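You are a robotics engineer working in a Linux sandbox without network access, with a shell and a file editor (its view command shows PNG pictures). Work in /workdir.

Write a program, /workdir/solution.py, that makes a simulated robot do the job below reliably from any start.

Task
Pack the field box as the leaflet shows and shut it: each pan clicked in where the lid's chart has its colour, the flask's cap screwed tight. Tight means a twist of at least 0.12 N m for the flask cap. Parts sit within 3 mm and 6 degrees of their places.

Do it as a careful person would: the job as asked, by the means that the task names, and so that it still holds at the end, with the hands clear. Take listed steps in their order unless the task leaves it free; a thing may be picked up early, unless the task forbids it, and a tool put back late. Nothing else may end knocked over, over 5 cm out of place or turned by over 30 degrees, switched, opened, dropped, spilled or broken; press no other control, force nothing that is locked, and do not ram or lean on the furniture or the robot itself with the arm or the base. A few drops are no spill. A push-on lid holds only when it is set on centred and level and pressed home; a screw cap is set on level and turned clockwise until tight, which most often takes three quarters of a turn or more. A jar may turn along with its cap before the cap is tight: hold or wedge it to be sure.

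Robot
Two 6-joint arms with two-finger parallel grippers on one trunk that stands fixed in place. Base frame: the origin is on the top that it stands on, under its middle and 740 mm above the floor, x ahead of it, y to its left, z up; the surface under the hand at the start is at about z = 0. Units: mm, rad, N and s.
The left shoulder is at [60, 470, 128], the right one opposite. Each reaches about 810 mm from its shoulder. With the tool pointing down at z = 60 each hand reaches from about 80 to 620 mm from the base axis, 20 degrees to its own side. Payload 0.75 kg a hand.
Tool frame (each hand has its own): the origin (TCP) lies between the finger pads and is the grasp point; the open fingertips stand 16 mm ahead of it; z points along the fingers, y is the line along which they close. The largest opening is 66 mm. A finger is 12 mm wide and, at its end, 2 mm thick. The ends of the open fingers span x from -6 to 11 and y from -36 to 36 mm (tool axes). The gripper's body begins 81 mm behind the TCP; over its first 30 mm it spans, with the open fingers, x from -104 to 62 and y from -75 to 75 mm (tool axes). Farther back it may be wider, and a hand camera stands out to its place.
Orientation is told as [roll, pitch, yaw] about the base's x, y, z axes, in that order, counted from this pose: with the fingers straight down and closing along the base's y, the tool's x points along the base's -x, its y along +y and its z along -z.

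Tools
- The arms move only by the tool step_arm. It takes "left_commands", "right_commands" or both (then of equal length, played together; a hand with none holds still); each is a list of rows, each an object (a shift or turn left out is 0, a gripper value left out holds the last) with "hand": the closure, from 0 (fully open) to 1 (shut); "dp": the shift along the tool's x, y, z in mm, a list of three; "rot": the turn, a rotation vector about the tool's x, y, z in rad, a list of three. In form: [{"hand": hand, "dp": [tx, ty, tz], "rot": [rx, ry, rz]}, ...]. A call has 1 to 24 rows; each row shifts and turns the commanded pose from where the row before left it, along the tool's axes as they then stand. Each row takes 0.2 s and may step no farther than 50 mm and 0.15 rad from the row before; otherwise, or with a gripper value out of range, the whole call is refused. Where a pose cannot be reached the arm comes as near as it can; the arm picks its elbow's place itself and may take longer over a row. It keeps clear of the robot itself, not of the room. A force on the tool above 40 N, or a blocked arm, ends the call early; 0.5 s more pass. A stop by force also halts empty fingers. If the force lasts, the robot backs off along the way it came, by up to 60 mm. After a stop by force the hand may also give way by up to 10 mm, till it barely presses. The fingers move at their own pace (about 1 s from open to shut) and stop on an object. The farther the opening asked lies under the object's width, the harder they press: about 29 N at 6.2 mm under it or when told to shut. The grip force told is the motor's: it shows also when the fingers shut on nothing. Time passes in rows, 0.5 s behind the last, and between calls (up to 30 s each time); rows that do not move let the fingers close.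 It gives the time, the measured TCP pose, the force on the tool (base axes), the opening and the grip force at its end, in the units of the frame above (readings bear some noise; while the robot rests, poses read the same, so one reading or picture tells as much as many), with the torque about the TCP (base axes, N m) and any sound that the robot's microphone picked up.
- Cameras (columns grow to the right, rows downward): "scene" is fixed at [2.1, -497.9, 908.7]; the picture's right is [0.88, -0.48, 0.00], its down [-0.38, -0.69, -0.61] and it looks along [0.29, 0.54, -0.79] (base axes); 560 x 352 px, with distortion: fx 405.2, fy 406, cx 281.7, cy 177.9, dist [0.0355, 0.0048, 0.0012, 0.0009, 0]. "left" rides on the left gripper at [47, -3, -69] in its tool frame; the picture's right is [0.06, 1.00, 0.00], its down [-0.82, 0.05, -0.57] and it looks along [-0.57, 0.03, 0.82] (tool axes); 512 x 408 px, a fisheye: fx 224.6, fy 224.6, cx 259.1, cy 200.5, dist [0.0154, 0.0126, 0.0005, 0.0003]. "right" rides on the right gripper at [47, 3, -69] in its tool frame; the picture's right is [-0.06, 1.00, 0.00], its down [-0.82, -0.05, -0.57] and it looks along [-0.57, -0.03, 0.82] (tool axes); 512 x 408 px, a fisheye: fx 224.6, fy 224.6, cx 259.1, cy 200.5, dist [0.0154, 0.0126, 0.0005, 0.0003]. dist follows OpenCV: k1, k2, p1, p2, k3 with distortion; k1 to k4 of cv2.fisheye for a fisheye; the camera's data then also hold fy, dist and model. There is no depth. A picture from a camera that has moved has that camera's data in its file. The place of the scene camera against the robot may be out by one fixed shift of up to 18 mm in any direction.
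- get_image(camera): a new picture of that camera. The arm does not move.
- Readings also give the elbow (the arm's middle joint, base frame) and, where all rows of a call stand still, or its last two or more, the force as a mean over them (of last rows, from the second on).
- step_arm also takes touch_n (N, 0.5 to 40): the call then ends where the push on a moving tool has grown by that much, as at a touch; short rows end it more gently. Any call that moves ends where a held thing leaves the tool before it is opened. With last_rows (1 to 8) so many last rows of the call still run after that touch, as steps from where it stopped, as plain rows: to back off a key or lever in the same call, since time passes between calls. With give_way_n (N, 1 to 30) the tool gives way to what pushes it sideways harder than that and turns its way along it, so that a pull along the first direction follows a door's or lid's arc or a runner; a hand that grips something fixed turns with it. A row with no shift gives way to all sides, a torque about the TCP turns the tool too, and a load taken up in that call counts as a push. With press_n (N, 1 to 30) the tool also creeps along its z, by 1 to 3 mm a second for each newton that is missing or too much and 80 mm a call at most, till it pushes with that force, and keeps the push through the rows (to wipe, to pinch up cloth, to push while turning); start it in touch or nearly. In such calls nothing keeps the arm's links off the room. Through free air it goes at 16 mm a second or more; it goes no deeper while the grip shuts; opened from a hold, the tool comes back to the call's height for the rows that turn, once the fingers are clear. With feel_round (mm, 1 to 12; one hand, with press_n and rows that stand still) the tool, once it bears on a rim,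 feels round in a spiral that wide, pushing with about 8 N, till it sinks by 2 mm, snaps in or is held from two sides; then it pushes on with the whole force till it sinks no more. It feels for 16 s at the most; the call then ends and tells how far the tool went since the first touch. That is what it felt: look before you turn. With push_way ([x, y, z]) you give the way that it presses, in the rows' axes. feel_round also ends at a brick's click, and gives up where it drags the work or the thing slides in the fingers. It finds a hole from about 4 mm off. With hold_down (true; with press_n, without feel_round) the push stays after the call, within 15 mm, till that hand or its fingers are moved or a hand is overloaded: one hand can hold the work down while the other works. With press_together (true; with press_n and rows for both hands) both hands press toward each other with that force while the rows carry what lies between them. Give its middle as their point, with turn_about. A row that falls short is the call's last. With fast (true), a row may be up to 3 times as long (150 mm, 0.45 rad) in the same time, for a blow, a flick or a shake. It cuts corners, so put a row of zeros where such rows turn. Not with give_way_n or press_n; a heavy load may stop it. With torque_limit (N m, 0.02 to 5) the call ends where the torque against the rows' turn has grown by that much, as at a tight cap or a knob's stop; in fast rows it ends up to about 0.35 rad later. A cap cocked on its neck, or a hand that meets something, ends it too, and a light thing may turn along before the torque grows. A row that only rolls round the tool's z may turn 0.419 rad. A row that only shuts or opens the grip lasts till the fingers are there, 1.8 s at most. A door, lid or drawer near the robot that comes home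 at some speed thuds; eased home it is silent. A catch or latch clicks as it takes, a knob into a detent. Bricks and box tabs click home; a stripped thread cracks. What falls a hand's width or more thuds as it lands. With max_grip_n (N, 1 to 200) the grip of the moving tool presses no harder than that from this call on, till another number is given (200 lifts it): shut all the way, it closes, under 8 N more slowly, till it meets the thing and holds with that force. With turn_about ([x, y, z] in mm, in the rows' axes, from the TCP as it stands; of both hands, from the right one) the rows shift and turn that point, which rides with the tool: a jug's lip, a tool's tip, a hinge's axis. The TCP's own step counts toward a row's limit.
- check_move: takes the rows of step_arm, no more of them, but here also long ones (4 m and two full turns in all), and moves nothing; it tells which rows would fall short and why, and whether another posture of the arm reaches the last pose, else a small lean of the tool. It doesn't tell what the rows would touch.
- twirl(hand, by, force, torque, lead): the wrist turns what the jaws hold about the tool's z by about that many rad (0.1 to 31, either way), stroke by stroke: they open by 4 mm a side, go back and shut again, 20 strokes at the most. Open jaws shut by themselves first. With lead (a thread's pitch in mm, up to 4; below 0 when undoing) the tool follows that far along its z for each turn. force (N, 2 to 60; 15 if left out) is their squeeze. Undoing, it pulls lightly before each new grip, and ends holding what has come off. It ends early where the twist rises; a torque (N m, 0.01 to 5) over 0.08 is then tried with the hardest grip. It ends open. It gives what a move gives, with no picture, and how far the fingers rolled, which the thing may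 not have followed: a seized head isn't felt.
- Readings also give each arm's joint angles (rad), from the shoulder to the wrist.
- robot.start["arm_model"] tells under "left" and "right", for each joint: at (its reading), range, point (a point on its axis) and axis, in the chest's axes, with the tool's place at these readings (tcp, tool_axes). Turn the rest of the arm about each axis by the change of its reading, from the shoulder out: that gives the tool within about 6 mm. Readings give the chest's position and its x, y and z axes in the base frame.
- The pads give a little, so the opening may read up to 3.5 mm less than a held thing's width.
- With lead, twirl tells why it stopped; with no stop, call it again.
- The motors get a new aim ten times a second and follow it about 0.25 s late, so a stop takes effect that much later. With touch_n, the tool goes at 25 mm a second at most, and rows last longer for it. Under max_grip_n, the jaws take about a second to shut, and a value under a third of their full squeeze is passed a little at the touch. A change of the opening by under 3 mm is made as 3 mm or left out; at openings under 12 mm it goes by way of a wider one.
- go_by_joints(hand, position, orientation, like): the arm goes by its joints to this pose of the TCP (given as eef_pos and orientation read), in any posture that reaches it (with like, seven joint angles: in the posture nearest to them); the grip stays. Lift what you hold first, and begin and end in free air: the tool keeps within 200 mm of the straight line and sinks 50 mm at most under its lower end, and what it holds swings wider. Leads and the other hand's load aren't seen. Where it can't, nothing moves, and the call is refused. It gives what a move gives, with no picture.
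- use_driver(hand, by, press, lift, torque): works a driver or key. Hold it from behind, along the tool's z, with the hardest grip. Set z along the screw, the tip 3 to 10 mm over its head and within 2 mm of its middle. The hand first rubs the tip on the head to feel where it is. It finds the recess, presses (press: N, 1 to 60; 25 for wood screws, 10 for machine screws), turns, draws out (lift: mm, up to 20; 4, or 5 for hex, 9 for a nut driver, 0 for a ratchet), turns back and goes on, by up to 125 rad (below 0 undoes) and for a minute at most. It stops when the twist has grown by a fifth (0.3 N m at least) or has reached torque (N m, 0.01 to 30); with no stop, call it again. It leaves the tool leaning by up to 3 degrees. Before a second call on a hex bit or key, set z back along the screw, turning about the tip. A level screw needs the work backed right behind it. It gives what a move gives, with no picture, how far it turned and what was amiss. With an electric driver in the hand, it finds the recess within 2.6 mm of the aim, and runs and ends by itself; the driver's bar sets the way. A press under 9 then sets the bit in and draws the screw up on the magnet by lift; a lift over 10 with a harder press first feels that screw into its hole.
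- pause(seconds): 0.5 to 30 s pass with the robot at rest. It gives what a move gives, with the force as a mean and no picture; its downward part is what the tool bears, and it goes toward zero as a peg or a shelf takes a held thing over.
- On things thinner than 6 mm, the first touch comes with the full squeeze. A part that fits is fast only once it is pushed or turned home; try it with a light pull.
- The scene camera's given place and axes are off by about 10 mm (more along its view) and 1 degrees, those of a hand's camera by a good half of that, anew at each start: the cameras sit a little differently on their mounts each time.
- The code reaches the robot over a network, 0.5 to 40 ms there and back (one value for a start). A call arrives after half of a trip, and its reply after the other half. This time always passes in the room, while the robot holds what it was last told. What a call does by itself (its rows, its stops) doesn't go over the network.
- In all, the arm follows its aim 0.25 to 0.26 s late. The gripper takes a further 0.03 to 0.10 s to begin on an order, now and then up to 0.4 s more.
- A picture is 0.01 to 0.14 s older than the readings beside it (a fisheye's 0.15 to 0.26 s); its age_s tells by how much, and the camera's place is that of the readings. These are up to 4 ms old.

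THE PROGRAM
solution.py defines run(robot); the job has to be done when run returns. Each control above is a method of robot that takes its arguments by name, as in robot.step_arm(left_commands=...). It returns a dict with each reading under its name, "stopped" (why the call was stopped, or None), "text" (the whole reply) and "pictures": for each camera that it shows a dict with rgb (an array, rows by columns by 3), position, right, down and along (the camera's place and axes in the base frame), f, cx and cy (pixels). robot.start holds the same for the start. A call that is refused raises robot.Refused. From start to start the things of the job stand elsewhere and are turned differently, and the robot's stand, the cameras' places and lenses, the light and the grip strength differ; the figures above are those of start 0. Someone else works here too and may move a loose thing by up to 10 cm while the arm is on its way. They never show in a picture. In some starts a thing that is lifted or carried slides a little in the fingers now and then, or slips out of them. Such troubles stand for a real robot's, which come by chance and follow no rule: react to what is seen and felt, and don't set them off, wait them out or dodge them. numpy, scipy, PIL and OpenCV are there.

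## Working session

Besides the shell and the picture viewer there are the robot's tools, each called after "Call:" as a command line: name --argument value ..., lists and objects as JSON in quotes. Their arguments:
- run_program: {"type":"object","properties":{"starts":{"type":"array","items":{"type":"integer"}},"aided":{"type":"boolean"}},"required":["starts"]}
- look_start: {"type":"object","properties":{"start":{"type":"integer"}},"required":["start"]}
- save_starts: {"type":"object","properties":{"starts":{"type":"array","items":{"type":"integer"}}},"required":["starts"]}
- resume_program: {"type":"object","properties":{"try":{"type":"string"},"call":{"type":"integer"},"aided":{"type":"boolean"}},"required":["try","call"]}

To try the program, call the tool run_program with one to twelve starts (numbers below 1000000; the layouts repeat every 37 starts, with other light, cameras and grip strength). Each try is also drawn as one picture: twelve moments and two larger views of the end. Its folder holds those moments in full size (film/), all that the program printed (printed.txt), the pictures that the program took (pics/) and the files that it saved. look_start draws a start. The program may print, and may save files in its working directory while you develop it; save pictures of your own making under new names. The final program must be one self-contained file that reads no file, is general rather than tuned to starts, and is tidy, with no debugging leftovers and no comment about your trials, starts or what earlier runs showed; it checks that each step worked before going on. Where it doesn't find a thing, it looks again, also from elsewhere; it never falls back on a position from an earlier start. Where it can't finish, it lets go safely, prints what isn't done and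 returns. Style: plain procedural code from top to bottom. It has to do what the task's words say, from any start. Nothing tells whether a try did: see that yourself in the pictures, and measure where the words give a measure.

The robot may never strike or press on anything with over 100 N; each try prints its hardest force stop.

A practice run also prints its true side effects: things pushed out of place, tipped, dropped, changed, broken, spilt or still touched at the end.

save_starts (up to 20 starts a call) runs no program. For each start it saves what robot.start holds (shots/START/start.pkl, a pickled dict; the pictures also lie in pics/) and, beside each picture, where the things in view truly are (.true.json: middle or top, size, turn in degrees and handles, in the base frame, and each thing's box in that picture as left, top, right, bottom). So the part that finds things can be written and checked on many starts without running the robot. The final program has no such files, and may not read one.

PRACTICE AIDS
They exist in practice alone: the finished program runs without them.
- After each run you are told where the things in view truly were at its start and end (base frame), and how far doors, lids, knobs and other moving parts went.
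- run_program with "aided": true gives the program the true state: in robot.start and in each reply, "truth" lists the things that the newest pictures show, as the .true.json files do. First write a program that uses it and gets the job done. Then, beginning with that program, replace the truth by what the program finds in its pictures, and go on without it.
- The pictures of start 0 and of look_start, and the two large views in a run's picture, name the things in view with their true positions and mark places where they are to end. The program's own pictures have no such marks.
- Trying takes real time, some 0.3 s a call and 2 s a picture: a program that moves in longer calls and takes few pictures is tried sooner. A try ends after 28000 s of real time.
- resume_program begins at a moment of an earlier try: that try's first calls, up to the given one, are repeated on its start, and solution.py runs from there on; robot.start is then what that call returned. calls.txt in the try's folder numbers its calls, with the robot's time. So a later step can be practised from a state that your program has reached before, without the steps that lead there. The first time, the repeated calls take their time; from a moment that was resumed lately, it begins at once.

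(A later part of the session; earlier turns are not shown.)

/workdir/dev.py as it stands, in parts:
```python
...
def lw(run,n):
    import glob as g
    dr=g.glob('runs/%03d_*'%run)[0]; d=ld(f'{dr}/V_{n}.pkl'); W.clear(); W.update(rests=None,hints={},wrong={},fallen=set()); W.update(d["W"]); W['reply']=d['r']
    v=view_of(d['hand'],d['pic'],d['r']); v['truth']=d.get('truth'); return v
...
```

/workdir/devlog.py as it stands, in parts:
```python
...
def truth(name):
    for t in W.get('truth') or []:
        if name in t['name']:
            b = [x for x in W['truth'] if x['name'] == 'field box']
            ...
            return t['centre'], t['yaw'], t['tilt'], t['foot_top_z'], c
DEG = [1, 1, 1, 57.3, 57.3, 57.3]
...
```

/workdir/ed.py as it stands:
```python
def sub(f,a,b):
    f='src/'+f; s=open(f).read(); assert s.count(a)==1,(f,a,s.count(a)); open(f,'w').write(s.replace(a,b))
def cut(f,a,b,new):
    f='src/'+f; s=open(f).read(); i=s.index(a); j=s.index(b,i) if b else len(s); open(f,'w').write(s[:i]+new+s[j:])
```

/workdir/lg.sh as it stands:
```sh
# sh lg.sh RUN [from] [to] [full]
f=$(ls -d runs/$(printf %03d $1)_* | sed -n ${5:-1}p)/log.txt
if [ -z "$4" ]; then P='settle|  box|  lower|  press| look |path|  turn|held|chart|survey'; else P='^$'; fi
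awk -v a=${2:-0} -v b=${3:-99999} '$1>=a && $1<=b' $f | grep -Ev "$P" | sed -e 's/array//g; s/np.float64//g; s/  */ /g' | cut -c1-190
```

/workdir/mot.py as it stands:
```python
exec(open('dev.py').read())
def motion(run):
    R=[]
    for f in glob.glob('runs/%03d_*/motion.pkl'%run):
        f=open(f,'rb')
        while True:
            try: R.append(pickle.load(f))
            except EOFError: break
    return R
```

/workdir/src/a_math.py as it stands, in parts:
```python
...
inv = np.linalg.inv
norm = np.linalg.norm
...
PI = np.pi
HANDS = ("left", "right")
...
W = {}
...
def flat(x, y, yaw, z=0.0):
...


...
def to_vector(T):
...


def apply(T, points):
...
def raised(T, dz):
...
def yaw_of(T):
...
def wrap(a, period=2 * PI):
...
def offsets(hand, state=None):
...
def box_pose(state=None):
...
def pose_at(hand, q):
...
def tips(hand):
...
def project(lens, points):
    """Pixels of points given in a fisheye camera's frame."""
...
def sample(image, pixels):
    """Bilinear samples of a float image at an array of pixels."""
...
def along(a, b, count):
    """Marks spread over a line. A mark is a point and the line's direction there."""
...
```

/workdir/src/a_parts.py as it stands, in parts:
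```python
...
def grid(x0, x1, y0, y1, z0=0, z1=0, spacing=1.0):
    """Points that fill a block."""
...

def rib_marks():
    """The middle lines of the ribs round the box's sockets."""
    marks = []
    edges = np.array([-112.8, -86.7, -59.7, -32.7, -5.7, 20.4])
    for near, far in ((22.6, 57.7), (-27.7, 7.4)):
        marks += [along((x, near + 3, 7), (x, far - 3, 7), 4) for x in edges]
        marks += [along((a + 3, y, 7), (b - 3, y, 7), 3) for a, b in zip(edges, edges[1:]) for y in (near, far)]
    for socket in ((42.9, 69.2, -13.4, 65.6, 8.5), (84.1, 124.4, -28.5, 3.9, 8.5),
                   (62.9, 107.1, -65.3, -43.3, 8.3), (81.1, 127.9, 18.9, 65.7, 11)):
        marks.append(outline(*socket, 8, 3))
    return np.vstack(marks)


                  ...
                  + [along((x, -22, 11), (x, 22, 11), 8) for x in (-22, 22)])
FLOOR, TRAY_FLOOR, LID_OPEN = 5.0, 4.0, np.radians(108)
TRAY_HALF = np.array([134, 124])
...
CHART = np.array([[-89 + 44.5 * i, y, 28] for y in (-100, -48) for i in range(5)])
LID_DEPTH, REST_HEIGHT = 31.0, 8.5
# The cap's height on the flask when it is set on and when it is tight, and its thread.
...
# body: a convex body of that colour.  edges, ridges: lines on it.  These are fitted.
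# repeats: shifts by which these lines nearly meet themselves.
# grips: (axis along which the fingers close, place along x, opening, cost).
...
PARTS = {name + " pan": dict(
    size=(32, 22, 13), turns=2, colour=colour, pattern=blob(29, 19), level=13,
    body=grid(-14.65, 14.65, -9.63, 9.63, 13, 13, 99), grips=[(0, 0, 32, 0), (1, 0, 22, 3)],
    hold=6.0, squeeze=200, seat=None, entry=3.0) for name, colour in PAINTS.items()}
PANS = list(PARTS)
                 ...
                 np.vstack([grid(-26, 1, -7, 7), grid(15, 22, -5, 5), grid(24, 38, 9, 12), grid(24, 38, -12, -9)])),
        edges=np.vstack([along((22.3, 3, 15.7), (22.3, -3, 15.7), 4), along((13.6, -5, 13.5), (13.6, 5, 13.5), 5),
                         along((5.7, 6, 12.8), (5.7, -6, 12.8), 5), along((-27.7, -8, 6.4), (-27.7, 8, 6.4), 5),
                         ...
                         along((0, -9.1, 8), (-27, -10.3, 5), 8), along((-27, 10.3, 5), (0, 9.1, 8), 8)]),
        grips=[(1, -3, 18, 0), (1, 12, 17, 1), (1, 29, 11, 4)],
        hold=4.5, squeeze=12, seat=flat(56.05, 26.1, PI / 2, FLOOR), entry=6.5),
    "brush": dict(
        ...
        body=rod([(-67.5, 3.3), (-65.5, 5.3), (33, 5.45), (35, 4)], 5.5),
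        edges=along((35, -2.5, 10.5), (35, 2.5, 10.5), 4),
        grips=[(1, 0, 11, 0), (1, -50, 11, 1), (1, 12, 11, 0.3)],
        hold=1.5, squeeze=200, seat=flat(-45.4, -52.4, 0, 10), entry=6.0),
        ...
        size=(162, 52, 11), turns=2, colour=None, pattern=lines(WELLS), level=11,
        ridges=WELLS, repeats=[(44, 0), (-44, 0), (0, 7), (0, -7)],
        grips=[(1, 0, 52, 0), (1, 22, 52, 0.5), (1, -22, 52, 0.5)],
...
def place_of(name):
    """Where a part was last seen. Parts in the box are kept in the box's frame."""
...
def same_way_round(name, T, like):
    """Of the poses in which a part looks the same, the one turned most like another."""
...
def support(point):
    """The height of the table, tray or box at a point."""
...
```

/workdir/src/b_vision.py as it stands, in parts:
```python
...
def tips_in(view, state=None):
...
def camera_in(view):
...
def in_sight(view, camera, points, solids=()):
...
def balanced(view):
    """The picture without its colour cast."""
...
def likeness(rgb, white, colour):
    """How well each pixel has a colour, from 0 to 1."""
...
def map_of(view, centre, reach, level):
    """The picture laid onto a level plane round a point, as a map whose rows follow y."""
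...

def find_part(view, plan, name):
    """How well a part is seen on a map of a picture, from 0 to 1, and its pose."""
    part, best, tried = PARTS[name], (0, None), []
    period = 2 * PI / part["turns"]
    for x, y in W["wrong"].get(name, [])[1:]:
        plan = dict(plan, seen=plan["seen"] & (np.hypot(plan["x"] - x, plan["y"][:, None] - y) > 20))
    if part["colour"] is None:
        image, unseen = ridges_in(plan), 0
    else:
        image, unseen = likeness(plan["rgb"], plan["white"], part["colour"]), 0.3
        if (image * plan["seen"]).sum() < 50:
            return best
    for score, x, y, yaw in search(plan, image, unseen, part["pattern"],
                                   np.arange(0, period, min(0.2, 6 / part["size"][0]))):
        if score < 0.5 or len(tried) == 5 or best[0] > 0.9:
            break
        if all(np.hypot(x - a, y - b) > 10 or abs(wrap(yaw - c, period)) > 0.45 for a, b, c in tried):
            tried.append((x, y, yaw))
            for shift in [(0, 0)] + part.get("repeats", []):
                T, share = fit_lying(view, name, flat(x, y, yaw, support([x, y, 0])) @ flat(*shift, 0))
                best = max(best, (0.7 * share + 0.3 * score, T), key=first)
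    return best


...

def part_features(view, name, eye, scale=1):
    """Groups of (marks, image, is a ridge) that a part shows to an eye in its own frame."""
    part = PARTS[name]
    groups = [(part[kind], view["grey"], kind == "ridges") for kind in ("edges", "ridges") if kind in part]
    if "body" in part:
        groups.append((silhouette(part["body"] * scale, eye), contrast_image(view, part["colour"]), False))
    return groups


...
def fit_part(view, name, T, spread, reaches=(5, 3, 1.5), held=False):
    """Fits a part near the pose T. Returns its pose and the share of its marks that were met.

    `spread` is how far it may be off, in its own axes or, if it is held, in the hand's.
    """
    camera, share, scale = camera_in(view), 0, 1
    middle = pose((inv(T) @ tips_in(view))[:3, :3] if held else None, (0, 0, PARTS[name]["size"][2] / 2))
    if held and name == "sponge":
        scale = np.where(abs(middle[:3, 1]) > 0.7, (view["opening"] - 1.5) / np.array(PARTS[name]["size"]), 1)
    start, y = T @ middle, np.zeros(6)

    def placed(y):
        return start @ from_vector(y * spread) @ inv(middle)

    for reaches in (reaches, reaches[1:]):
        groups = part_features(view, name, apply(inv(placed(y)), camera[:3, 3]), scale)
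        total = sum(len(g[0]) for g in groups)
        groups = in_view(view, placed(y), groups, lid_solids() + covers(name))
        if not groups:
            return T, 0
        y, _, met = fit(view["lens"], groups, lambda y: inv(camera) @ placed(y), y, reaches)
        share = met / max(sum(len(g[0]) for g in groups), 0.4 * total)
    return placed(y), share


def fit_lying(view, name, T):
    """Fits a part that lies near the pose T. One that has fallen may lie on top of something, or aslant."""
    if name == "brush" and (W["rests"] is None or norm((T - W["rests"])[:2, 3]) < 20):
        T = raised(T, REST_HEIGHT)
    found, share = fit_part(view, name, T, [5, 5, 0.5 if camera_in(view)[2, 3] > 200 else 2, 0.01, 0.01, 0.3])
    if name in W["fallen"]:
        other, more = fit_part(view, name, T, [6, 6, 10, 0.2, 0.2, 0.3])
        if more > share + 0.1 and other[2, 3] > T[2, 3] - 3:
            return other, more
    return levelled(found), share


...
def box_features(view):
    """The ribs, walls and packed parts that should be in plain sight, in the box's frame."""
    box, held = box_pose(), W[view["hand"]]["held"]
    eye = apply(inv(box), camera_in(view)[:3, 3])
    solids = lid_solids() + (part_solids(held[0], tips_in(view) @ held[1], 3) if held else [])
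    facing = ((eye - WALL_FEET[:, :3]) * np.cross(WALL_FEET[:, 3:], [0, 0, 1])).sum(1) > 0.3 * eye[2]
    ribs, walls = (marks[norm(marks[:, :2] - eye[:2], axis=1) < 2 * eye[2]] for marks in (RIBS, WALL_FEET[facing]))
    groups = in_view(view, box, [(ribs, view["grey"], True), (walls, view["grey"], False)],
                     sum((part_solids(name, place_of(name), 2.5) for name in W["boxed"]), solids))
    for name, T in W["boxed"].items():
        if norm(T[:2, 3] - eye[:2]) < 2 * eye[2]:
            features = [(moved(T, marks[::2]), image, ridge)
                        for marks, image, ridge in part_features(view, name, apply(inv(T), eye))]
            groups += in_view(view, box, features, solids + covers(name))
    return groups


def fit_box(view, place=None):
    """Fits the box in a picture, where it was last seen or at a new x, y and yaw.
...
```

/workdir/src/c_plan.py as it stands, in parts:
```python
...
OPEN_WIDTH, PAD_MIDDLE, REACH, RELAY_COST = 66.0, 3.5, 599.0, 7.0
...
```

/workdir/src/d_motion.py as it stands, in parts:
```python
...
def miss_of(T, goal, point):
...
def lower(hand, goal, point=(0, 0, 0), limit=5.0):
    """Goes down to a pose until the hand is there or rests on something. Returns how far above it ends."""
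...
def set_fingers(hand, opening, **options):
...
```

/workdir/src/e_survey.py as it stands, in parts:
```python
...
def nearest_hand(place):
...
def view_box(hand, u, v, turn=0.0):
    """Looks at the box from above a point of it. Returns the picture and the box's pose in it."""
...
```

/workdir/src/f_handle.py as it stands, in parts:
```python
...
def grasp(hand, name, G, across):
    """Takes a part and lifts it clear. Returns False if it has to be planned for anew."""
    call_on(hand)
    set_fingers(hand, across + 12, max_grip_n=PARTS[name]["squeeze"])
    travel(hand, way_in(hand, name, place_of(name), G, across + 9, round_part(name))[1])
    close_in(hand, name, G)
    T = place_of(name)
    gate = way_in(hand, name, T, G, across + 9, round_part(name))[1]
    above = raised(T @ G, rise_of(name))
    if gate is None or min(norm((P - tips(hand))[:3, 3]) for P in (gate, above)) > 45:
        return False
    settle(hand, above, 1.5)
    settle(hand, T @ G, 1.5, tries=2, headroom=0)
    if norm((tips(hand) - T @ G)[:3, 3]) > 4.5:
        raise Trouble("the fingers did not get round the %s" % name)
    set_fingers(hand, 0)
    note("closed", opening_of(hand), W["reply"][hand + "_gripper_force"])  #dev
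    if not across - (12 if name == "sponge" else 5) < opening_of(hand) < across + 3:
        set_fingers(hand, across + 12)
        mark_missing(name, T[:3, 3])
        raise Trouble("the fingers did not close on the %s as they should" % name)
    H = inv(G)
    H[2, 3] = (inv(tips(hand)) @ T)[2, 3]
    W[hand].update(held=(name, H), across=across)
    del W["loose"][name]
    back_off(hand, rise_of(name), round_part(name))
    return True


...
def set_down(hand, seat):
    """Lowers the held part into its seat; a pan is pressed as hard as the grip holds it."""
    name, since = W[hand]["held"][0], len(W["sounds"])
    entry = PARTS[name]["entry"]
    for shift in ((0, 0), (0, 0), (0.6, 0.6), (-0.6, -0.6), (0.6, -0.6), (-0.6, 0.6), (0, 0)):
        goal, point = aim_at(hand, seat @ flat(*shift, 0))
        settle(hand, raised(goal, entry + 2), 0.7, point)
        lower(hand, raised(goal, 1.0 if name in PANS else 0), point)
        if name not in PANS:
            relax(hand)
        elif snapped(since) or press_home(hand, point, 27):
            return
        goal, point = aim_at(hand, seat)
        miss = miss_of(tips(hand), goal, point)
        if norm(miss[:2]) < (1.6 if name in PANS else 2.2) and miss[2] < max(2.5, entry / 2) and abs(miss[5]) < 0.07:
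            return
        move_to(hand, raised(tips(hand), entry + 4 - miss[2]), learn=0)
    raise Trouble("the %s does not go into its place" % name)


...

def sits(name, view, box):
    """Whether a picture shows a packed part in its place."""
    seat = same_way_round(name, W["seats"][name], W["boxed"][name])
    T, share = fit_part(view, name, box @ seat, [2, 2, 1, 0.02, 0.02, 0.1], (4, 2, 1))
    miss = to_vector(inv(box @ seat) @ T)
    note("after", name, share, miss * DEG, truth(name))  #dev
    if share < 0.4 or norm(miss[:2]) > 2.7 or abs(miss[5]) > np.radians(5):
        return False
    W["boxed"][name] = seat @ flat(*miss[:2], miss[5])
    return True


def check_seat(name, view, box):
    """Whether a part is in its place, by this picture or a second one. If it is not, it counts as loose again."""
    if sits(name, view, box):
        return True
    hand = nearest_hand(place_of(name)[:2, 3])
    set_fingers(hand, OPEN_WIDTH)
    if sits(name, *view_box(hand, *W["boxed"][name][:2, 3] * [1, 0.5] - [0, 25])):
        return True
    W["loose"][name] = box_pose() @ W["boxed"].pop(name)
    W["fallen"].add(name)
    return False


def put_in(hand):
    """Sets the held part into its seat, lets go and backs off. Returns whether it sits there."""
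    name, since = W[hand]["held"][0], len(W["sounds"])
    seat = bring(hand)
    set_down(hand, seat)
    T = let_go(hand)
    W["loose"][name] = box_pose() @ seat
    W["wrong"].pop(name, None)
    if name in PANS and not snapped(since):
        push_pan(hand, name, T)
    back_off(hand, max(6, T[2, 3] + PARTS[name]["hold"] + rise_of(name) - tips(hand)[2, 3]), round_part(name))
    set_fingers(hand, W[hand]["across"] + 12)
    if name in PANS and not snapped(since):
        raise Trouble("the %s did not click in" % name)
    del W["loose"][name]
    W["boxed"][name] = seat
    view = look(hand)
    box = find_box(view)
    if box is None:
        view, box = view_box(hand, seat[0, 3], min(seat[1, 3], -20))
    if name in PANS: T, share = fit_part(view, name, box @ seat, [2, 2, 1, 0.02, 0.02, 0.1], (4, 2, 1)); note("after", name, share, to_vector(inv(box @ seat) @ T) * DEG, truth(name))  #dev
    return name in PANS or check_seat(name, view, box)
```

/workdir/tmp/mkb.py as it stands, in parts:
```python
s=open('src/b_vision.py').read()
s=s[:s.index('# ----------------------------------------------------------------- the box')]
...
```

View /workdir/tmp/o.png

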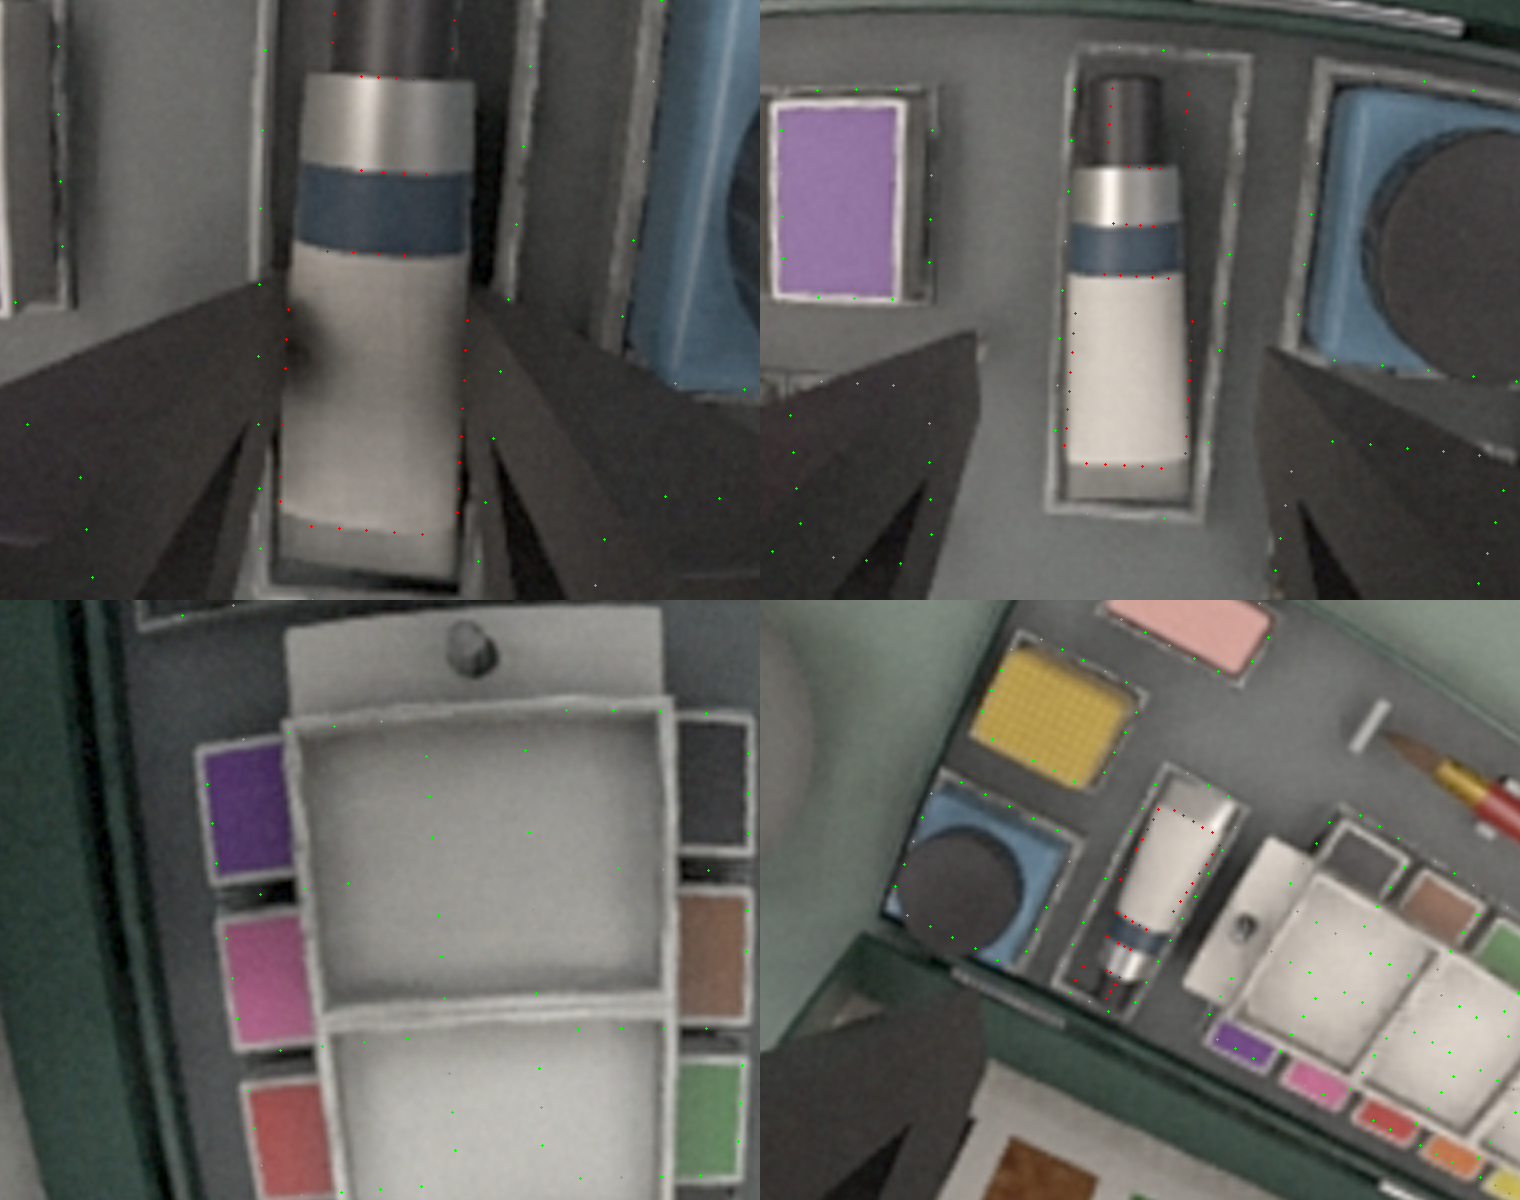

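```bash
cd /workdir && cat > tmp/m2.py <<'E'
exec(open('mot.py').read())
import sys
note=lambda *a:None
run,view,t0,t1=int(sys.argv[1]),int(sys.argv[2]),float(sys.argv[3]),float(sys.argv[4])
v=lw(run,view); B=inv(box_pose())
for r in motion(run):
    if t0<=r['t0']<=t1:
        h=r['hand']
        P=lambda q: B@pose_at(h,q+offsets(h))
        print('%.1f-%.1f'%(r['t0'],r['t1']),r['who'][:3],'from',P(r['q0'])[:3,3],'to',P(r['q1'])[:3,3],'yaw %.1f'%np.degrees(yaw_of(P(r['q1']))),'dq',((r['q1']-r['q0'])*1e3).round(0),'da',((r['aims'][-1]-r['a0'])*1e3).round(0),'F',r['force'].round(0))
E
python3 tmp/m2.py 34 97 815 824; python3 tmp/m2.py 33 150 1670 1687; grep -n "" runs/034_start9/calls.txt | awk '$0 ~ / 8(19|2[0-3])\./' | head -12 | cut -c1-200
```

```text
815.4-816.5 ['move_through', 'move_to', 'nudge'] from [55.39 18.7  18.96] to [55.6  16.78 13.55] yaw 90.2 dq [ -2.   0.  21.   7. -27.  -4.] da [ -6.   1.  24.   8. -32.  -9.] F [ 1. -1.  1.]
816.5-817.7 ['move_through', 'nudge', 'lower'] from [55.6  16.78 13.55] to [55.02 18.65  9.48] yaw 90.1 dq [  0.   8.   2.  -3. -18.   5.] da [  4.  11.  -4. -10. -14.   7.] F [-1.  1.  2.]
817.7-818.8 ['move_through', 'nudge', 'lower'] from [55.02 18.65  9.48] to [55.15 18.6   7.64] yaw 90.3 dq [ 0.  5. -2. -1.  2. -3.] da [ 0.  3.  1. -1. -2. -3.] F [-1.  5.  3.]
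818.8-819.8 ['relax', 'set_down', 'put_in'] from [55.15 18.6   7.64] to [54.82 18.57  7.66] yaw 90.2 dq [-0. -0.  0.  3. -1. -0.] da [  0. -17.   0.   4.   4.   3.] F [-0.  0. -0.]
821.1-821.8 ['move_through', 'move_to', 'back_off'] from [55.1  18.72  7.77] to [54.58 17.09 18.09] yaw 90.1 dq [  2. -12. -21.   4.  48.  -0.] da [ -1. -42. -26.   9.  48.  -7.] F [ 0. -1. -8.]
821.8-823.0 ['move_through', 'move_to', 'back_off'] from [54.58 17.09 18.09] to [53.04 20.71 59.59] yaw 90.2 dq [ -1. -55. -60.   7. 100. -12.] da [ -2. -48. -49.   4.  97.  -8.] F [-0. -1. -3.]
823.7-830.7 ['move_through', 'travel', 'park'] from [53.58 21.21 59.59] to [  37.69 -404.93  213.34] yaw 8.7 dq [1066. -928.  510.   39.  557. 2463.] da [1075. -888.  500.   61.  566. 2461.] F [ 2. -1.  1.]
1672.8-1674.0 ['move_through', 'move_to', 'nudge'] from [58.39 34.36 19.61] to [57.9  34.65 15.02] yaw 87.8 dq [  0.   3.  14.   3. -26. -13.] da [ -4.   3.  26.  12. -31. -17.] F [ 0. -1.  2.]
1674.0-1675.1 ['move_through', 'nudge', 'lower'] from [57.9  34.65 15.02] to [57.46 34.14 11.91] yaw 87.7 dq [-1.  7.  1.  0. -7.  0.] da [  1.  12. -12.   0.  -3.   4.] F [-2.  4.  5.]
1675.1-1676.2 ['move_through', 'nudge', 'lower'] from [57.46 34.14 11.91] to [57.65 34.08 11.71] yaw 87.7 dq [ 0.  1. -0.  0. -1.  0.] da [-1.  3.  1.  2.  2. -5.] F [-3.  4.  5.]
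1676.2-1677.3 ['move_through', 'nudge', 'lower'] from [57.65 34.08 11.71] to [57.64 34.07 11.61] yaw 87.6 dq [ 0. -0.  0. -0. -1.  2.] da [ 0.  2. -0.  0.  3.  2.] F [-2.  4.  7.]
1677.3-1678.5 ['move_through', 'nudge', 'lower'] from [57.64 34.07 11.61] to [57.75 34.03 11.62] yaw 87.6 dq [-0.  0. -0.  2.  0. -1.] da [ 0.  2.  0. -0.  0. -2.] F [-3.  4.  8.]
1678.5-1679.4 ['relax', 'set_down', 'put_in'] from [57.75 34.03 11.62] to [57.75 34.03 11.62] yaw 87.6 dq [0. 0. 0. 0. 0. 0.] da [ -0. -22.  -2.  -6.   1.   5.] F [ 0. -2. -1.]
1683.6-1684.4 ['move_through', 'move_to', 'back_off'] from [60.58 34.23 12.02] to [60.33 32.43 30.24] yaw 87.8 dq [ -0. -33. -20. -14.  42.  17.] da [  7. -41. -27. -16.  48.  24.] F [ 1.  0. -3.]
1684.4-1685.5 ['move_through', 'move_to', 'back_off'] from [60.33 32.43 30.24] to [50.01  4.03 60.1 ] yaw 87.7 dq [ -35.   31. -161.  -16.  135.    6.] da [ -35.   54. -161.  -21.  134.    9.] F [-2.  4. -0.]
1686.7-1692.2 ['move_through', 'travel', 'park'] from [50.19  3.93 60.11] to [125.01 350.91 210.35] yaw 160.5 dq [ 885. -860.  388. -269.  644. -233.] da [ 895. -862.  400. -252.  644. -246.] F [ 2. -1.  1.]
609:609 819.8 s step_arm
610:610 819.8 s get_image
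611:611 821.1 s step_arm
612:612 821.8 s step_arm
613:613 823.0 s step_arm
614:614 823.7 s step_arm
615:615 823.7 s get_image
```

```bash
cd /workdir && cat > tmp/e.py <<'E'
from ed import *
cut('a_parts.py','''        edges=np.vstack([along((22.3''','''        grips=[(1, -3, 18''','''        edges=np.vstack([TUBE_BANDS, sides((35, 5.6, 9), (24, 5.6, 9), 4), sides((0, 9.1, 8), (-27, 10.3, 5), 8)]),
        edges_on_dark=np.vstack([TUBE_BANDS, sides((14.5, 7.7, 8), (21.5, 7.7, 8), 4),
                                 sides((-27, 10.3, 4.3), (5, 8.4, 7), 8)]),
''')
sub('a_parts.py','''def rib_marks():''','''def sides(a, b, count):
    """Marks on a line and on its mirror image across the x axis."""
    mirror = np.array([1, -1, 1])
    return np.vstack([along(a, b, count), along(mirror * b, mirror * a, count)])


def rib_marks():''')
sub('a_parts.py','''FLOOR, TRAY_FLOOR''','''TUBE_BANDS = np.vstack([along((22.3, 3, 15.7), (22.3, -3, 15.7), 4), along((13.6, -5, 13.5), (13.6, 5, 13.5), 5),
                        along((5.7, 6, 12.8), (5.7, -6, 12.8), 5), along((-27.7, -8, 6.4), (-27.7, 8, 6.4), 5)])
FLOOR, TRAY_FLOOR''')
sub('b_vision.py','''def part_features(view, name, eye, scale=1):
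    """Groups of (marks, image, is a ridge) that a part shows to an eye in its own frame."""
    part = PARTS[name]
''','''def part_features(view, name, eye, on_dark, scale=1):
    """Groups of (marks, image, is a ridge) that a part shows to an eye in its own frame."""
    part = PARTS[name]
    if on_dark and "edges_on_dark" in part:
        return [(part["edges_on_dark"], view["grey"], False)]
''')
sub('b_vision.py','''    start, y = T @ middle, np.zeros(6)
''','''    start, y, on_dark = T @ middle, np.zeros(6), not held and support(T[:3, 3]) != TRAY_FLOOR
''')
sub('b_vision.py','''camera[:3, 3]), scale)''','''camera[:3, 3]), on_dark, scale)''')
sub('b_vision.py','''apply(inv(T), eye))]''','''apply(inv(T), eye), True)]''')
E
python3 tmp/e.py
cat > tmp/v.py <<'E'
exec(open('dev.py').read())
note=lambda *a:None
import re
ims=[]
def tr(v,name):
    t=[x for x in v['truth'] if name in x['name']]; b=[x for x in v['truth'] if x['name']=='field box']
    if not t or not b: return None
    B=flat(*b[0]['centre'][:2],np.radians(b[0]['yaw']))
    return apply(inv(B),t[0]['centre'])[:2]-[56.05,26.1], wrap(t[0]['yaw']-b[0]['yaw'],360)
for run in (32,33,34):
    dr=glob.glob('runs/%03d_*'%run)[0]
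    N=max(int(re.findall(r'V_(\d+)',f)[0]) for f in glob.glob(dr+'/V_*.pkl'))
    for n in range(N-32,N+1):
        v=lw(run,n)
        if 'tube' not in W['boxed'] or W['lid'] is None or W['lid']<1: continue
        s,sh=fit_box(v)[:2]
        if s<0.65: continue
        box=tips_in(v)@inv(sh)
        seat=W['seats']['tube']
        T,share=fit_part(v,'tube',box@seat,[2,2,1,0.02,0.02,0.1],(5,2.5,1))
        if share==0: continue
        m=inv(box)@T
        print(run,n,'cam',apply(inv(box),camera_in(v)[:3,3]).round(0),'%.2f'%share,m[:3,3]-seat[:3,3],'%.1f'%np.degrees(yaw_of(m)-PI/2),tr(v,'tube'))
E
python3 tmp/v.py
```

```text
32 165 cam [-50. -22. 277.] 0.33 [ 1.49 -1.14  0.25] -4.0 (array([-0.16, -0.94]), 1.0)
32 170 cam [-325.  146.  154.] 0.49 [-0.83 -2.19 -0.03] 0.1 (array([-0.16, -0.94]), 1.0)
32 171 cam [ 55. -19. 288.] 0.72 [ 0.56 -0.65 -0.06] -1.1 (array([-0.16, -0.94]), 1.0)
32 172 cam [ 82.  -1. 151.] 0.88 [ 0.31 -0.93  1.29] 1.2 (array([-0.16, -0.94]), 1.0)
32 173 cam [ 80.  -3. 109.] 0.81 [-0.38 -1.09  1.44] 2.7 (array([-0.16, -0.94]), 1.0)
32 174 cam [ 80.  -3. 100.] 0.76 [ 0.24 -0.98  1.22] 1.3 (array([-0.16, -0.94]), 1.0)
32 175 cam [ 82.  -2. 143.] 0.90 [-0.34 -1.07  1.57] 2.7 (array([-0.16, -0.94]), 1.0)
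32 177 cam [ 57.  40. 233.] 0.07 [-0.09 -2.62  0.13] -2.1 (array([-0.16, -0.94]), 1.0)
32 178 cam [-52.  12. 170.] 0.33 [ 3.86 -0.98  0.61] 3.5 (array([-0.16, -0.94]), 1.0)
32 179 cam [-57.  16. 132.] 0.53 [ 1.34 -0.81  0.58] 2.2 (array([-0.16, -0.94]), 1.0)
32 180 cam [-56.  16. 115.] 0.79 [ 2.06 -0.57  0.86] -0.9 (array([-0.16, -0.94]), 1.0)
32 181 cam [-54.  16. 166.] 0.87 [-0.35 -1.16  0.6 ] 3.6 (array([-0.16, -0.94]), 1.0)
32 182 cam [ 76. -83. 271.] 0.84 [ 0.03 -0.51  0.32] 0.5 (array([-0.16, -0.94]), 1.0)
32 183 cam [-45. -45. 269.] 0.73 [-0.54 -0.84  0.53] 2.0 (array([-0.16, -0.94]), 1.0)
33 256 cam [ 25.  74. 140.] 0.91 [ 1.11 -1.26  0.59] -0.9 (array([ 2.06, -1.69]), -1.0)
33 264 cam [165.  83. 225.] 0.81 [ 1.7  -1.67  0.51] -0.0 (array([ 2.06, -1.69]), -1.0)
33 265 cam [ 79.  -8. 153.] 0.76 [ 1.19 -2.16  1.05] -0.5 (array([ 2.06, -1.69]), -1.0)
33 266 cam [ 81.  -4. 113.] 0.81 [ 1.05 -2.35  1.23] 0.3 (array([ 2.06, -1.69]), -1.0)
33 267 cam [ 81.  -2. 104.] 0.81 [ 1.19 -2.29  1.5 ] 0.2 (array([ 2.06, -1.69]), -1.0)
33 268 cam [ 78.  -2. 159.] 0.81 [ 1.24 -2.17  1.08] -0.3 (array([ 2.06, -1.69]), -1.0)
33 270 cam [-101. -348.  294.] 0.74 [ 2.1  -1.07  0.02] -1.7 (array([ 2.06, -1.69]), -1.0)
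33 271 cam [-113. -288.  291.] 0.23 [1.49 0.31 0.37] 0.3 (array([ 2.06, -1.69]), -1.0)
33 273 cam [ -34. -108.  175.] 0.52 [ 2.11 -2.61  0.13] -3.4 (array([ 2.06, -1.69]), -1.0)
33 274 cam [-80.  21. 160.] 0.14 [-1.71  3.34 -0.19] -2.3 (array([ 2.06, -1.69]), -1.0)
33 275 cam [-81.  25. 119.] 0.51 [ 5.64 -1.93  1.85] 5.1 (array([ 2.06, -1.69]), -1.0)
33 276 cam [-80.  24. 104.] 0.77 [ 4.61 -2.21  0.27] -6.7 (array([ 2.06, -1.69]), -1.0)
33 277 cam [-79.  25. 158.] 0.93 [ 2.56 -1.94  0.54] -4.5 (array([ 2.06, -1.69]), -1.0)
33 278 cam [ 26.  17. 276.] 0.81 [ 1.16 -2.05  0.72] -1.2 (array([ 2.06, -1.69]), -1.0)
34 98 cam [ 56.  56. 152.] 0.95 [-2.33 -0.71  0.63] 3.8 (array([-2.69, -0.45]), 5.0)
34 105 cam [ 23.  -1. 251.] 0.51 [-1.38 -1.15  0.02] -1.6 (array([-2.69, -0.45]), 5.0)
34 106 cam [  9. -55. 137.] 0.93 [-2.9  -1.41  0.06] 5.2 (array([-2.69, -0.45]), 5.0)
34 109 cam [  7. -54. 141.] 0.93 [-2.9  -1.42  0.03] 5.3 (array([-2.69, -0.45]), 5.0)
34 112 cam [ 82. -96. 148.] 0.77 [-1.94 -0.4  -0.41] 4.4 (array([-2.69, -0.45]), 5.0)
34 113 cam [  84. -101.  105.] 0.73 [-1.86 -1.31  0.01] 4.2 (array([-2.69, -0.45]), 5.0)
34 114 cam [  84. -103.   95.] 0.74 [-1.81 -1.27  0.03] 4.0 (array([-2.69, -0.45]), 5.0)
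34 115 cam [  83. -103.  144.] 0.77 [-1.66 -1.94  0.72] 3.7 (array([-2.69, -0.45]), 5.0)
34 122 cam [ 58. -68. 266.] 0.72 [-1.11 -0.94  0.12] 0.1 (array([-2.69, -0.45]), 5.0)
34 123 cam [109.  41. 258.] 0.72 [-1.4  -1.    0.36] 1.8 (array([-2.69, -0.45]), 5.0)
34 124 cam [  9.  39. 261.] 0.91 [-2.36 -1.    0.28] 4.0 (array([-2.69, -0.45]), 5.0)
```

```bash
cd /workdir && cat > tmp/e.py <<'E'
from ed import *
sub('a_parts.py','''repeats=[(44, 0), (-44, 0), (0, 7), (0, -7)],''','''repeats=[(44, 0, 0), (-44, 0, 0), (0, 7, 0), (0, -7, 0)],''')
sub('a_parts.py','''        edges=along((35, -2.5, 10.5), (35, 2.5, 10.5), 4),
''','''        edges=along((35, -2.5, 10.5), (35, 2.5, 10.5), 4), repeats=[(-32.5, 0, PI)],
        badge=(grid(38, 46, -2.5, 2.5, 8, 8), (47, (0.3, 1), (0.1, 9))),
''')
sub('a_parts.py','''# repeats: shifts by which these lines nearly meet themselves.''','''# repeats: shifts and turns by which these nearly meet themselves.
# badge: points of another colour, which tell the one end from the other.''')
sub('b_vision.py','''            for shift in [(0, 0)] + part.get("repeats", []):
                T, share = fit_lying(view, name, flat(x, y, yaw, support([x, y, 0])) @ flat(*shift, 0))
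''','''            for shift in [(0, 0, 0)] + part.get("repeats", []):
                T, share = fit_lying(view, name, flat(x, y, yaw, support([x, y, 0])) @ flat(*shift))
                if "badge" in part:
                    share *= min(1, 0.6 + 0.8 * badge_share(view, T, *part["badge"]))
''')
sub('b_vision.py','''def find_part(''','''def badge_share(view, T, points, colour):
    """How many of the points of a part at T have a colour. Hidden ones count a little."""
    camera, points = camera_in(view), apply(T, points)
    rgb = sample(balanced(view), project(view["lens"], apply(inv(camera), points)))
    return np.where(in_sight(view, camera, points), likeness(rgb, 255, colour), 0.25).mean()


def find_part(''')
sub('b_vision.py','''norm((T - W["rests"])[:2, 3]) < 20''','''norm((T - W["rests"])[:2, 3]) < 40''')
E
python3 tmp/e.py
cat > tmp/v.py <<'E'
exec(open('dev.py').read())
note=lambda *a:None
import re
for run in (32,33,34):
    dr=glob.glob('runs/%03d_*'%run)[0]
    N=max(int(re.findall(r'V_(\d+)',f)[0]) for f in glob.glob(dr+'/V_*.pkl'))
    last=lw(run,N); ST=W['state'].copy(); MM={h:W[h]['mount'] for h in HANDS}; TR=W['trays']
    for n in range(0,N+1):
        v=lw(run,n)
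        t=[x for x in v['truth'] or [] if 'brush' in x['name']]
        if not t or W[v['hand']]['held']: continue
        if n<12:
            W['state']=ST; W['trays']=TR
            for h in HANDS: W[h]['mount']=MM[h]
        c=np.array(t[0]['centre']); cam=camera_in(v)[:3,3]
        if norm(c[:2]-cam[:2])>0.9*cam[2] or 'brush' in W['boxed']: continue
        W['rests']=None; W['wrong']={}
        plan=map_of(v,c,100,16)
        q,T=find_part(v,plan,'brush')
        if T is None: print(run,n,'none'); continue
        B=PARTS['brush']['badge']
        print(run,n,'camz %.0f q %.2f'%(cam[2],q),T[:3,3]-c+[0,0,5.5],'yaw %.0f'%wrap(np.degrees(yaw_of(T))-t[0]['yaw'],360),'badge %.2f flipped %.2f'%(badge_share(v,T,*B),badge_share(v,T@flat(-32.5,0,PI),*B)))
E
python3 tmp/v.py
```

```text
Traceback (most recent call last):
  File "/workdir/tmp/v.py", line 19, in <module>
    q,T=find_part(v,plan,'brush')
        ~~~~~~~~~^^^^^^^^^^^^^^^^
  File "src/b_vision.py", line 223, in find_part
    T, share = fit_lying(view, name, flat(x, y, yaw, support([x, y, 0])) @ flat(*shift))
               ~~~~~~~~~^^^^^^^^^^^^^^^^^^^^^^^^^^^^^^^^^^^^^^^^^^^^^^^^^^^^^^^^^^^^^^^^
  File "src/b_vision.py", line 311, in fit_lying
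    found, share = fit_part(view, name, T, [5, 5, 0.5 if camera_in(view)[2, 3] > 200 else 2, 0.01, 0.01, 0.3])
                   ~~~~~~~~^^^^^^^^^^^^^^^^^^^^^^^^^^^^^^^^^^^^^^^^^^^^^^^^^^^^^^^^^^^^^^^^^^^^^^^^^^^^^^^^^^^
  File "src/b_vision.py", line 299, in fit_part
    groups = in_view(view, placed(y), groups, lid_solids() + covers(name))
                                              ~~~~~~~~~~^^
  File "src/a_parts.py", line 148, in lid_solids
    T = lid_pose(W["lid"])
  File "src/a_parts.py", line 144, in lid_pose
    return box_pose() @ pose(rot_x(-angle), (0, 74.5, 13))
                                   ^^^^^^
TypeError: bad operand type for unary -: 'NoneType'
```

```bash
cd /workdir && sed -i "s/W\['state'\]=ST; W\['trays'\]=TR/W['state']=ST; W['trays']=TR; W['lid']=LID_OPEN/" tmp/v.py && python3 tmp/v.py
```

```text
32 2 camz 293 q 0.88 [ 2.25 -1.01 -0.15] yaw 0 badge 0.91 flipped 0.00
32 3 none
32 9 camz 276 q 0.85 [ 6.2  -2.14 -0.15] yaw -0 badge 0.25 flipped 0.00
32 10 none
32 11 none
32 150 camz 159 q 0.99 [ 7.03  1.07 -1.66] yaw -0 badge 1.00 flipped 0.00
32 162 camz 136 q 0.94 [ 6.89 -1.44 -0.64] yaw 0 badge 1.00 flipped 0.00
33 2 camz 293 q 0.91 [-1.29  0.6  -0.41] yaw -0 badge 1.00 flipped 0.00
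33 3 none
33 39 none
33 40 camz 290 q 0.93 [-1.43 -0.12 -0.3 ] yaw -0 badge 0.98 flipped 0.00
33 41 camz 292 q 0.65 [ 1.85 -1.58 -0.08] yaw -1 badge 0.25 flipped 0.00
33 42 none
33 43 camz 293 q 0.89 [-0.21  0.74 -0.15] yaw -0 badge 1.00 flipped 0.00
33 44 camz 291 q 0.90 [-2.44 -1.13 -0.29] yaw -0 badge 1.00 flipped 0.00
33 45 camz 289 q 0.88 [ 0.7  -1.2  -0.14] yaw -0 badge 0.99 flipped 0.19
33 46 none
33 47 none
33 48 none
33 50 none
33 71 none
33 72 camz 293 q 0.90 [-1.54 -0.63 -0.24] yaw -0 badge 0.97 flipped 0.00
33 73 camz 290 q 0.68 [ 1.12 -1.68 -0.08] yaw -1 badge 0.25 flipped 0.00
33 74 none
33 75 camz 294 q 0.86 [-0.45  0.99 -0.16] yaw -0 badge 1.00 flipped 0.00
33 76 camz 290 q 0.89 [-2.52  1.65 -0.17] yaw -0 badge 1.00 flipped 0.00
33 77 camz 289 q 0.85 [ 0.56 -1.   -0.14] yaw -0 badge 0.90 flipped 0.20
33 78 none
33 79 none
33 80 none
33 82 none
33 103 none
33 104 camz 293 q 0.91 [-1.75 -0.76 -0.23] yaw -0 badge 1.00 flipped 0.00
33 105 camz 290 q 0.69 [ 2.34 -2.65 -0.07] yaw -1 badge 0.25 flipped 0.00
33 106 none
33 107 camz 295 q 0.89 [-0.25  1.38 -0.15] yaw -0 badge 0.94 flipped 0.00
33 108 camz 289 q 0.90 [-2.39 -1.3  -0.28] yaw -0 badge 1.00 flipped 0.00
33 109 camz 291 q 0.89 [ 0.16 -1.2  -0.14] yaw -0 badge 0.99 flipped 0.12
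33 110 none
33 111 none
33 112 none
33 113 camz 291 q 0.91 [-0.92 -8.37 -0.14] yaw -0 badge 0.75 flipped 0.00
33 114 none
33 135 none
33 136 camz 294 q 0.91 [-1.29 -0.74 -0.24] yaw -0 badge 0.98 flipped 0.00
33 137 camz 290 q 0.66 [ 1.39 -1.47 -0.08] yaw -1 badge 0.25 flipped 0.00
33 138 none
33 139 camz 294 q 0.88 [ 0.03 -1.81 -0.3 ] yaw -0 badge 0.91 flipped 0.00
33 140 camz 290 q 0.90 [-2.52  1.42 -0.16] yaw -0 badge 1.00 flipped 0.00
33 141 camz 290 q 0.89 [ 0.46 -4.54 -0.19] yaw -0 badge 0.89 flipped 0.03
33 142 none
33 143 none
33 144 none
33 146 none
33 167 none
33 168 camz 292 q 0.91 [-1.44 -0.53 -0.25] yaw -0 badge 0.97 flipped 0.00
33 169 camz 291 q 0.69 [ 1.99 -1.58 -0.08] yaw -1 badge 0.25 flipped 0.00
33 170 none
33 171 camz 293 q 0.89 [-0.3   0.76 -0.16] yaw -0 badge 1.00 flipped 0.00
33 172 camz 290 q 0.90 [-2.39  1.8  -0.17] yaw -0 badge 1.00 flipped 0.00
33 173 camz 290 q 0.91 [ 0.61 -1.11 -0.14] yaw -0 badge 0.96 flipped 0.14
33 174 none
33 175 none
33 176 none
33 178 none
33 257 camz 139 q 0.96 [-1.39  1.36 -2.78] yaw -0 badge 0.98 flipped 0.25
34 2 camz 289 q 0.89 [ 2.92  4.5  -0.46] yaw -0 badge 1.00 flipped 0.00
34 3 none
34 99 camz 135 q 0.96 [ 2.82  2.53 -3.19] yaw -0 badge 0.72 flipped 0.00
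34 100 camz 129 q 0.95 [ 3.56  4.77 -4.56] yaw -0 badge 1.00 flipped 0.00
34 101 camz 284 q 0.90 [ 3.94  2.55 -0.39] yaw -0 badge 0.99 flipped 0.00
34 102 camz 125 q 0.80 [ 4.75  3.94 -3.61] yaw -0 badge 1.00 flipped 0.00
34 103 camz 134 q 0.95 [ 2.7   1.56 -3.19] yaw -0 badge 0.73 flipped 0.00
34 104 camz 130 q 0.96 [ 3.79  4.   -4.79] yaw -0 badge 1.00 flipped 0.00
```

```bash
cd /workdir && cat > tmp/e.py <<'E'
from ed import *
sub('b_vision.py','''    found, share = fit_part(view, name, T, [5, 5, 0.5 if camera_in(view)[2, 3] > 200 else 2, 0.01, 0.01, 0.3])''',
'''    depth = 0.5 if name == "brush" or camera_in(view)[2, 3] > 200 else 2
    found, share = fit_part(view, name, T, [5, 5, depth, 0.01, 0.01, 0.3])''')
sub('f_handle.py','''    if gate is None or min(norm((P - tips(hand))[:3, 3]) for P in (gate, above)) > 45:
        return False''','''    if (gate is None or min(norm((P - tips(hand))[:3, 3]) for P in (gate, above)) > 45
            or norm(miss_of(tips(hand), above, (0, 0, 0))[3:]) > 0.5):
        return False''')
sub('f_handle.py','''        lower(hand, raised(goal, 1.0 if name in PANS else 0), point)''','''        lower(hand, raised(goal, max(1, CLEAR_OF_RIBS - seat[2, 3] - inv(W[hand]["held"][1])[2, 3])), point)''')
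sub('a_parts.py','''LID_DEPTH, REST_HEIGHT = 31.0, 8.5''','''LID_DEPTH, REST_HEIGHT, CLEAR_OF_RIBS = 31.0, 8.5, 10.5''')
sub('a_parts.py','''hold=4.5, squeeze=12''','''hold=5.5, squeeze=12''')
cut('f_handle.py','def sits(','def put_in(','''def sits(name, view, box, tolerance):
    """Whether a picture shows a packed part in its place, or None if it does not show that clearly."""
    seat = same_way_round(name, W["seats"][name], W["boxed"][name])
    T, share = fit_part(view, name, box @ seat, [2, 2, 1, 0.02, 0.02, 0.1], (4, 2, 1))
    miss = to_vector(inv(box @ seat) @ T)
    note("after", name, share, miss * DEG, truth(name))  #dev
    if share < 0.4 or norm(miss[:2]) > tolerance or abs(miss[5]) > 0.03 * tolerance:
        return False if share > 0.8 else None
    W["boxed"][name] = seat @ flat(*miss[:2], miss[5])
    return True


def check_seat(name, view, box, tolerance):
    """Whether a part is in its place, by this picture or a second one. If it is not, it counts as loose again."""
    seated = sits(name, view, box, tolerance)
    if seated is None:
        hand = nearest_hand(place_of(name)[:2, 3])
        set_fingers(hand, OPEN_WIDTH)
        seated = sits(name, *view_box(hand, *W["boxed"][name][:2, 3] * [1, 0.5] - [0, 25]), 3.0)
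    if not seated:
        W["loose"][name] = box_pose() @ W["boxed"].pop(name)
        W["fallen"].add(name)
    return bool(seated)


''')
sub('f_handle.py','''check_seat(name, view, box)
''','''check_seat(name, view, box, 2.2)
''') if False else None
s=open('src/f_handle.py').read()
assert s.rstrip().endswith('check_seat(name, view, box)')
open('src/f_handle.py','w').write(s.rstrip()[:-1]+', 2.2)\n')
sub('h_job.py','check_seat(name, view, box)','check_seat(name, view, box, 3.0)')
E
python3 tmp/e.py && sh mk.sh && python3 -c "import solution" && grep -n "miss\[2\] <" src/f_handle.py; sh lg.sh 34 1049 1110 full | cut -c1-150
```

```text
204:        if norm(miss[:2]) < (1.6 if name in PANS else 2.2) and miss[2] < max(2.5, entry / 2) and abs(miss[5]) < 0.07:
1049.8 look 123 right [122.93 38.87 182.88]
1049.8 box 235 286 [-0.43 0.38 -0.02 -1.24 -0.97 0.05] None
1049.8 after flask 0.74 [ 0.33 -0.21 0.3 -0.04 -0.04 0.41] ([116.0, -13.0, 19.0], -10.0, 0, [5.0, 32.0], ([104.33, 41.75, 19. ]))
1049.8 after sponge 0.54 [ 0.32 0.61 -1.76 0.3 -1.88 0.26] ([127.0, 39.0, 16.0], -10.0, 0, [5.0, 27.0], ([102.53, -11.37, 16. ]))
1049.8 after tube 0.58 [-1.02 0.17 -0.04 -0.02 0.01 -2.68] ([169.0, -6.0, 13.0], 175.0, 5, [4.0, 22.0], ([53.36, 25.65, 13. ]))
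1049.8 after brush 0.98 [ 1.26 0.01 -0.48 -0.12 -0.57 0.22] ([278.0, 54.0, 15.0], 170.0, 13, [9.0, 22.0], ([-43.57, -52.36, 15. ]))
1049.8 after eraser 0.96 [ 0.9 0.54 0.65 2.31 -0.67 0.29] ([153.0, 78.0, 13.0], -10.0, 0, [5.0, 21.0], ([ 83.7 , -54.29, 13. ]))
1049.8 after insert 0.92 [-0.94 -0.04 -1.01 0.73 -0.31 -0.09] ([270.0, -12.0, 24.0], -10.0, 0, [18.0, 29.0], ([-47.15, 14.03, 24. ]))
1049.8 push ((1.6323264802092952), 'right', (0, (0.0), (0.0)))
1049.8 path 0 17.76 [-17.15 20. ]
1052.7 look 124 right [229.31 21.74 184.96]
1052.7 box 221 287 [-0.16 0.23 -0.5 -0.76 -0.57 0.41] None
1052.7 box 28 255 [ 0.01 -0.02 0.17 -0.04 0.06 0.08] ((258.52802421161243), (44.25413723256563), (2.966650626718217))
1052.7 box 220 286 [-0.02 -0.05 -0.47 -0.67 -0.58 0.11] [229.8 12.82 2.96]
1052.7 box 221 287 [ 0.36 -0.14 -0.47 -0.56 -0.65 0.71] [228.42 5.13 2.9 ]
1052.7 box 219 286 [-0.08 -0.05 -0.53 -0.69 -0.54 0.07] [230.23 13.98 2.96]
1052.7 box 221 287 [ 0.02 0.01 -0.53 -0.68 -0.53 0.08] [228.51 12.33 2.96]
1052.7 push ((1.6323264802093), 'right', (0, (0.0), (0.0)))
1067.3 path 13 4.23 [20. 20.]
1079.6 step ['heard: click'] None
1082.7 lower [-0.25 -0.95 25.92 -0.08 0.08 -0.05] [-2.9 -8.51 -1. ]
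1083.8 lower [ 0.03 -0.13 19.6 -0.46 0.25 -0.01] [-2.11 -7.46 -0.49]
1085.0 lower [-0.51 -0.07 12.69 -0.37 0.06 0.09] [2.25 6.93 0.55]
1086.2 lower [ 0.07 1.45 9.31 0.01 -0.12 0.17] [-0.38 -1.82 0.65]
1087.3 lower [-0.51 0.14 5.77 -0.73 0.07 -0.06] [-2.18 -6.71 2.22]
1088.5 lower [-0.57 0.13 5.73 0.2 0.02 -0.11] [0.87 5.54 7.09]
1089.8 press [ 0.02 -0.02 0.01 0.23 -0.04 0.1 ] [-0.27 2.47 5.4 ]
1091.1 press [ 0.03 -0. 0.02 0.29 -0.05 0.1 ] [ 0.7 5.25 10.4 ]
1092.3 press [ 0.03 -0. 0.02 0.29 -0.05 0.1 ] [-1.6 -2.63 8.74]
1093.4 press [ 0.03 -0. 0.02 0.29 -0.05 0.1 ] [ 0.12 3.12 12.32]
1094.4 lid 0.75 ['heard: click']
1095.7 path 0 20.00 [20. 20.]
```

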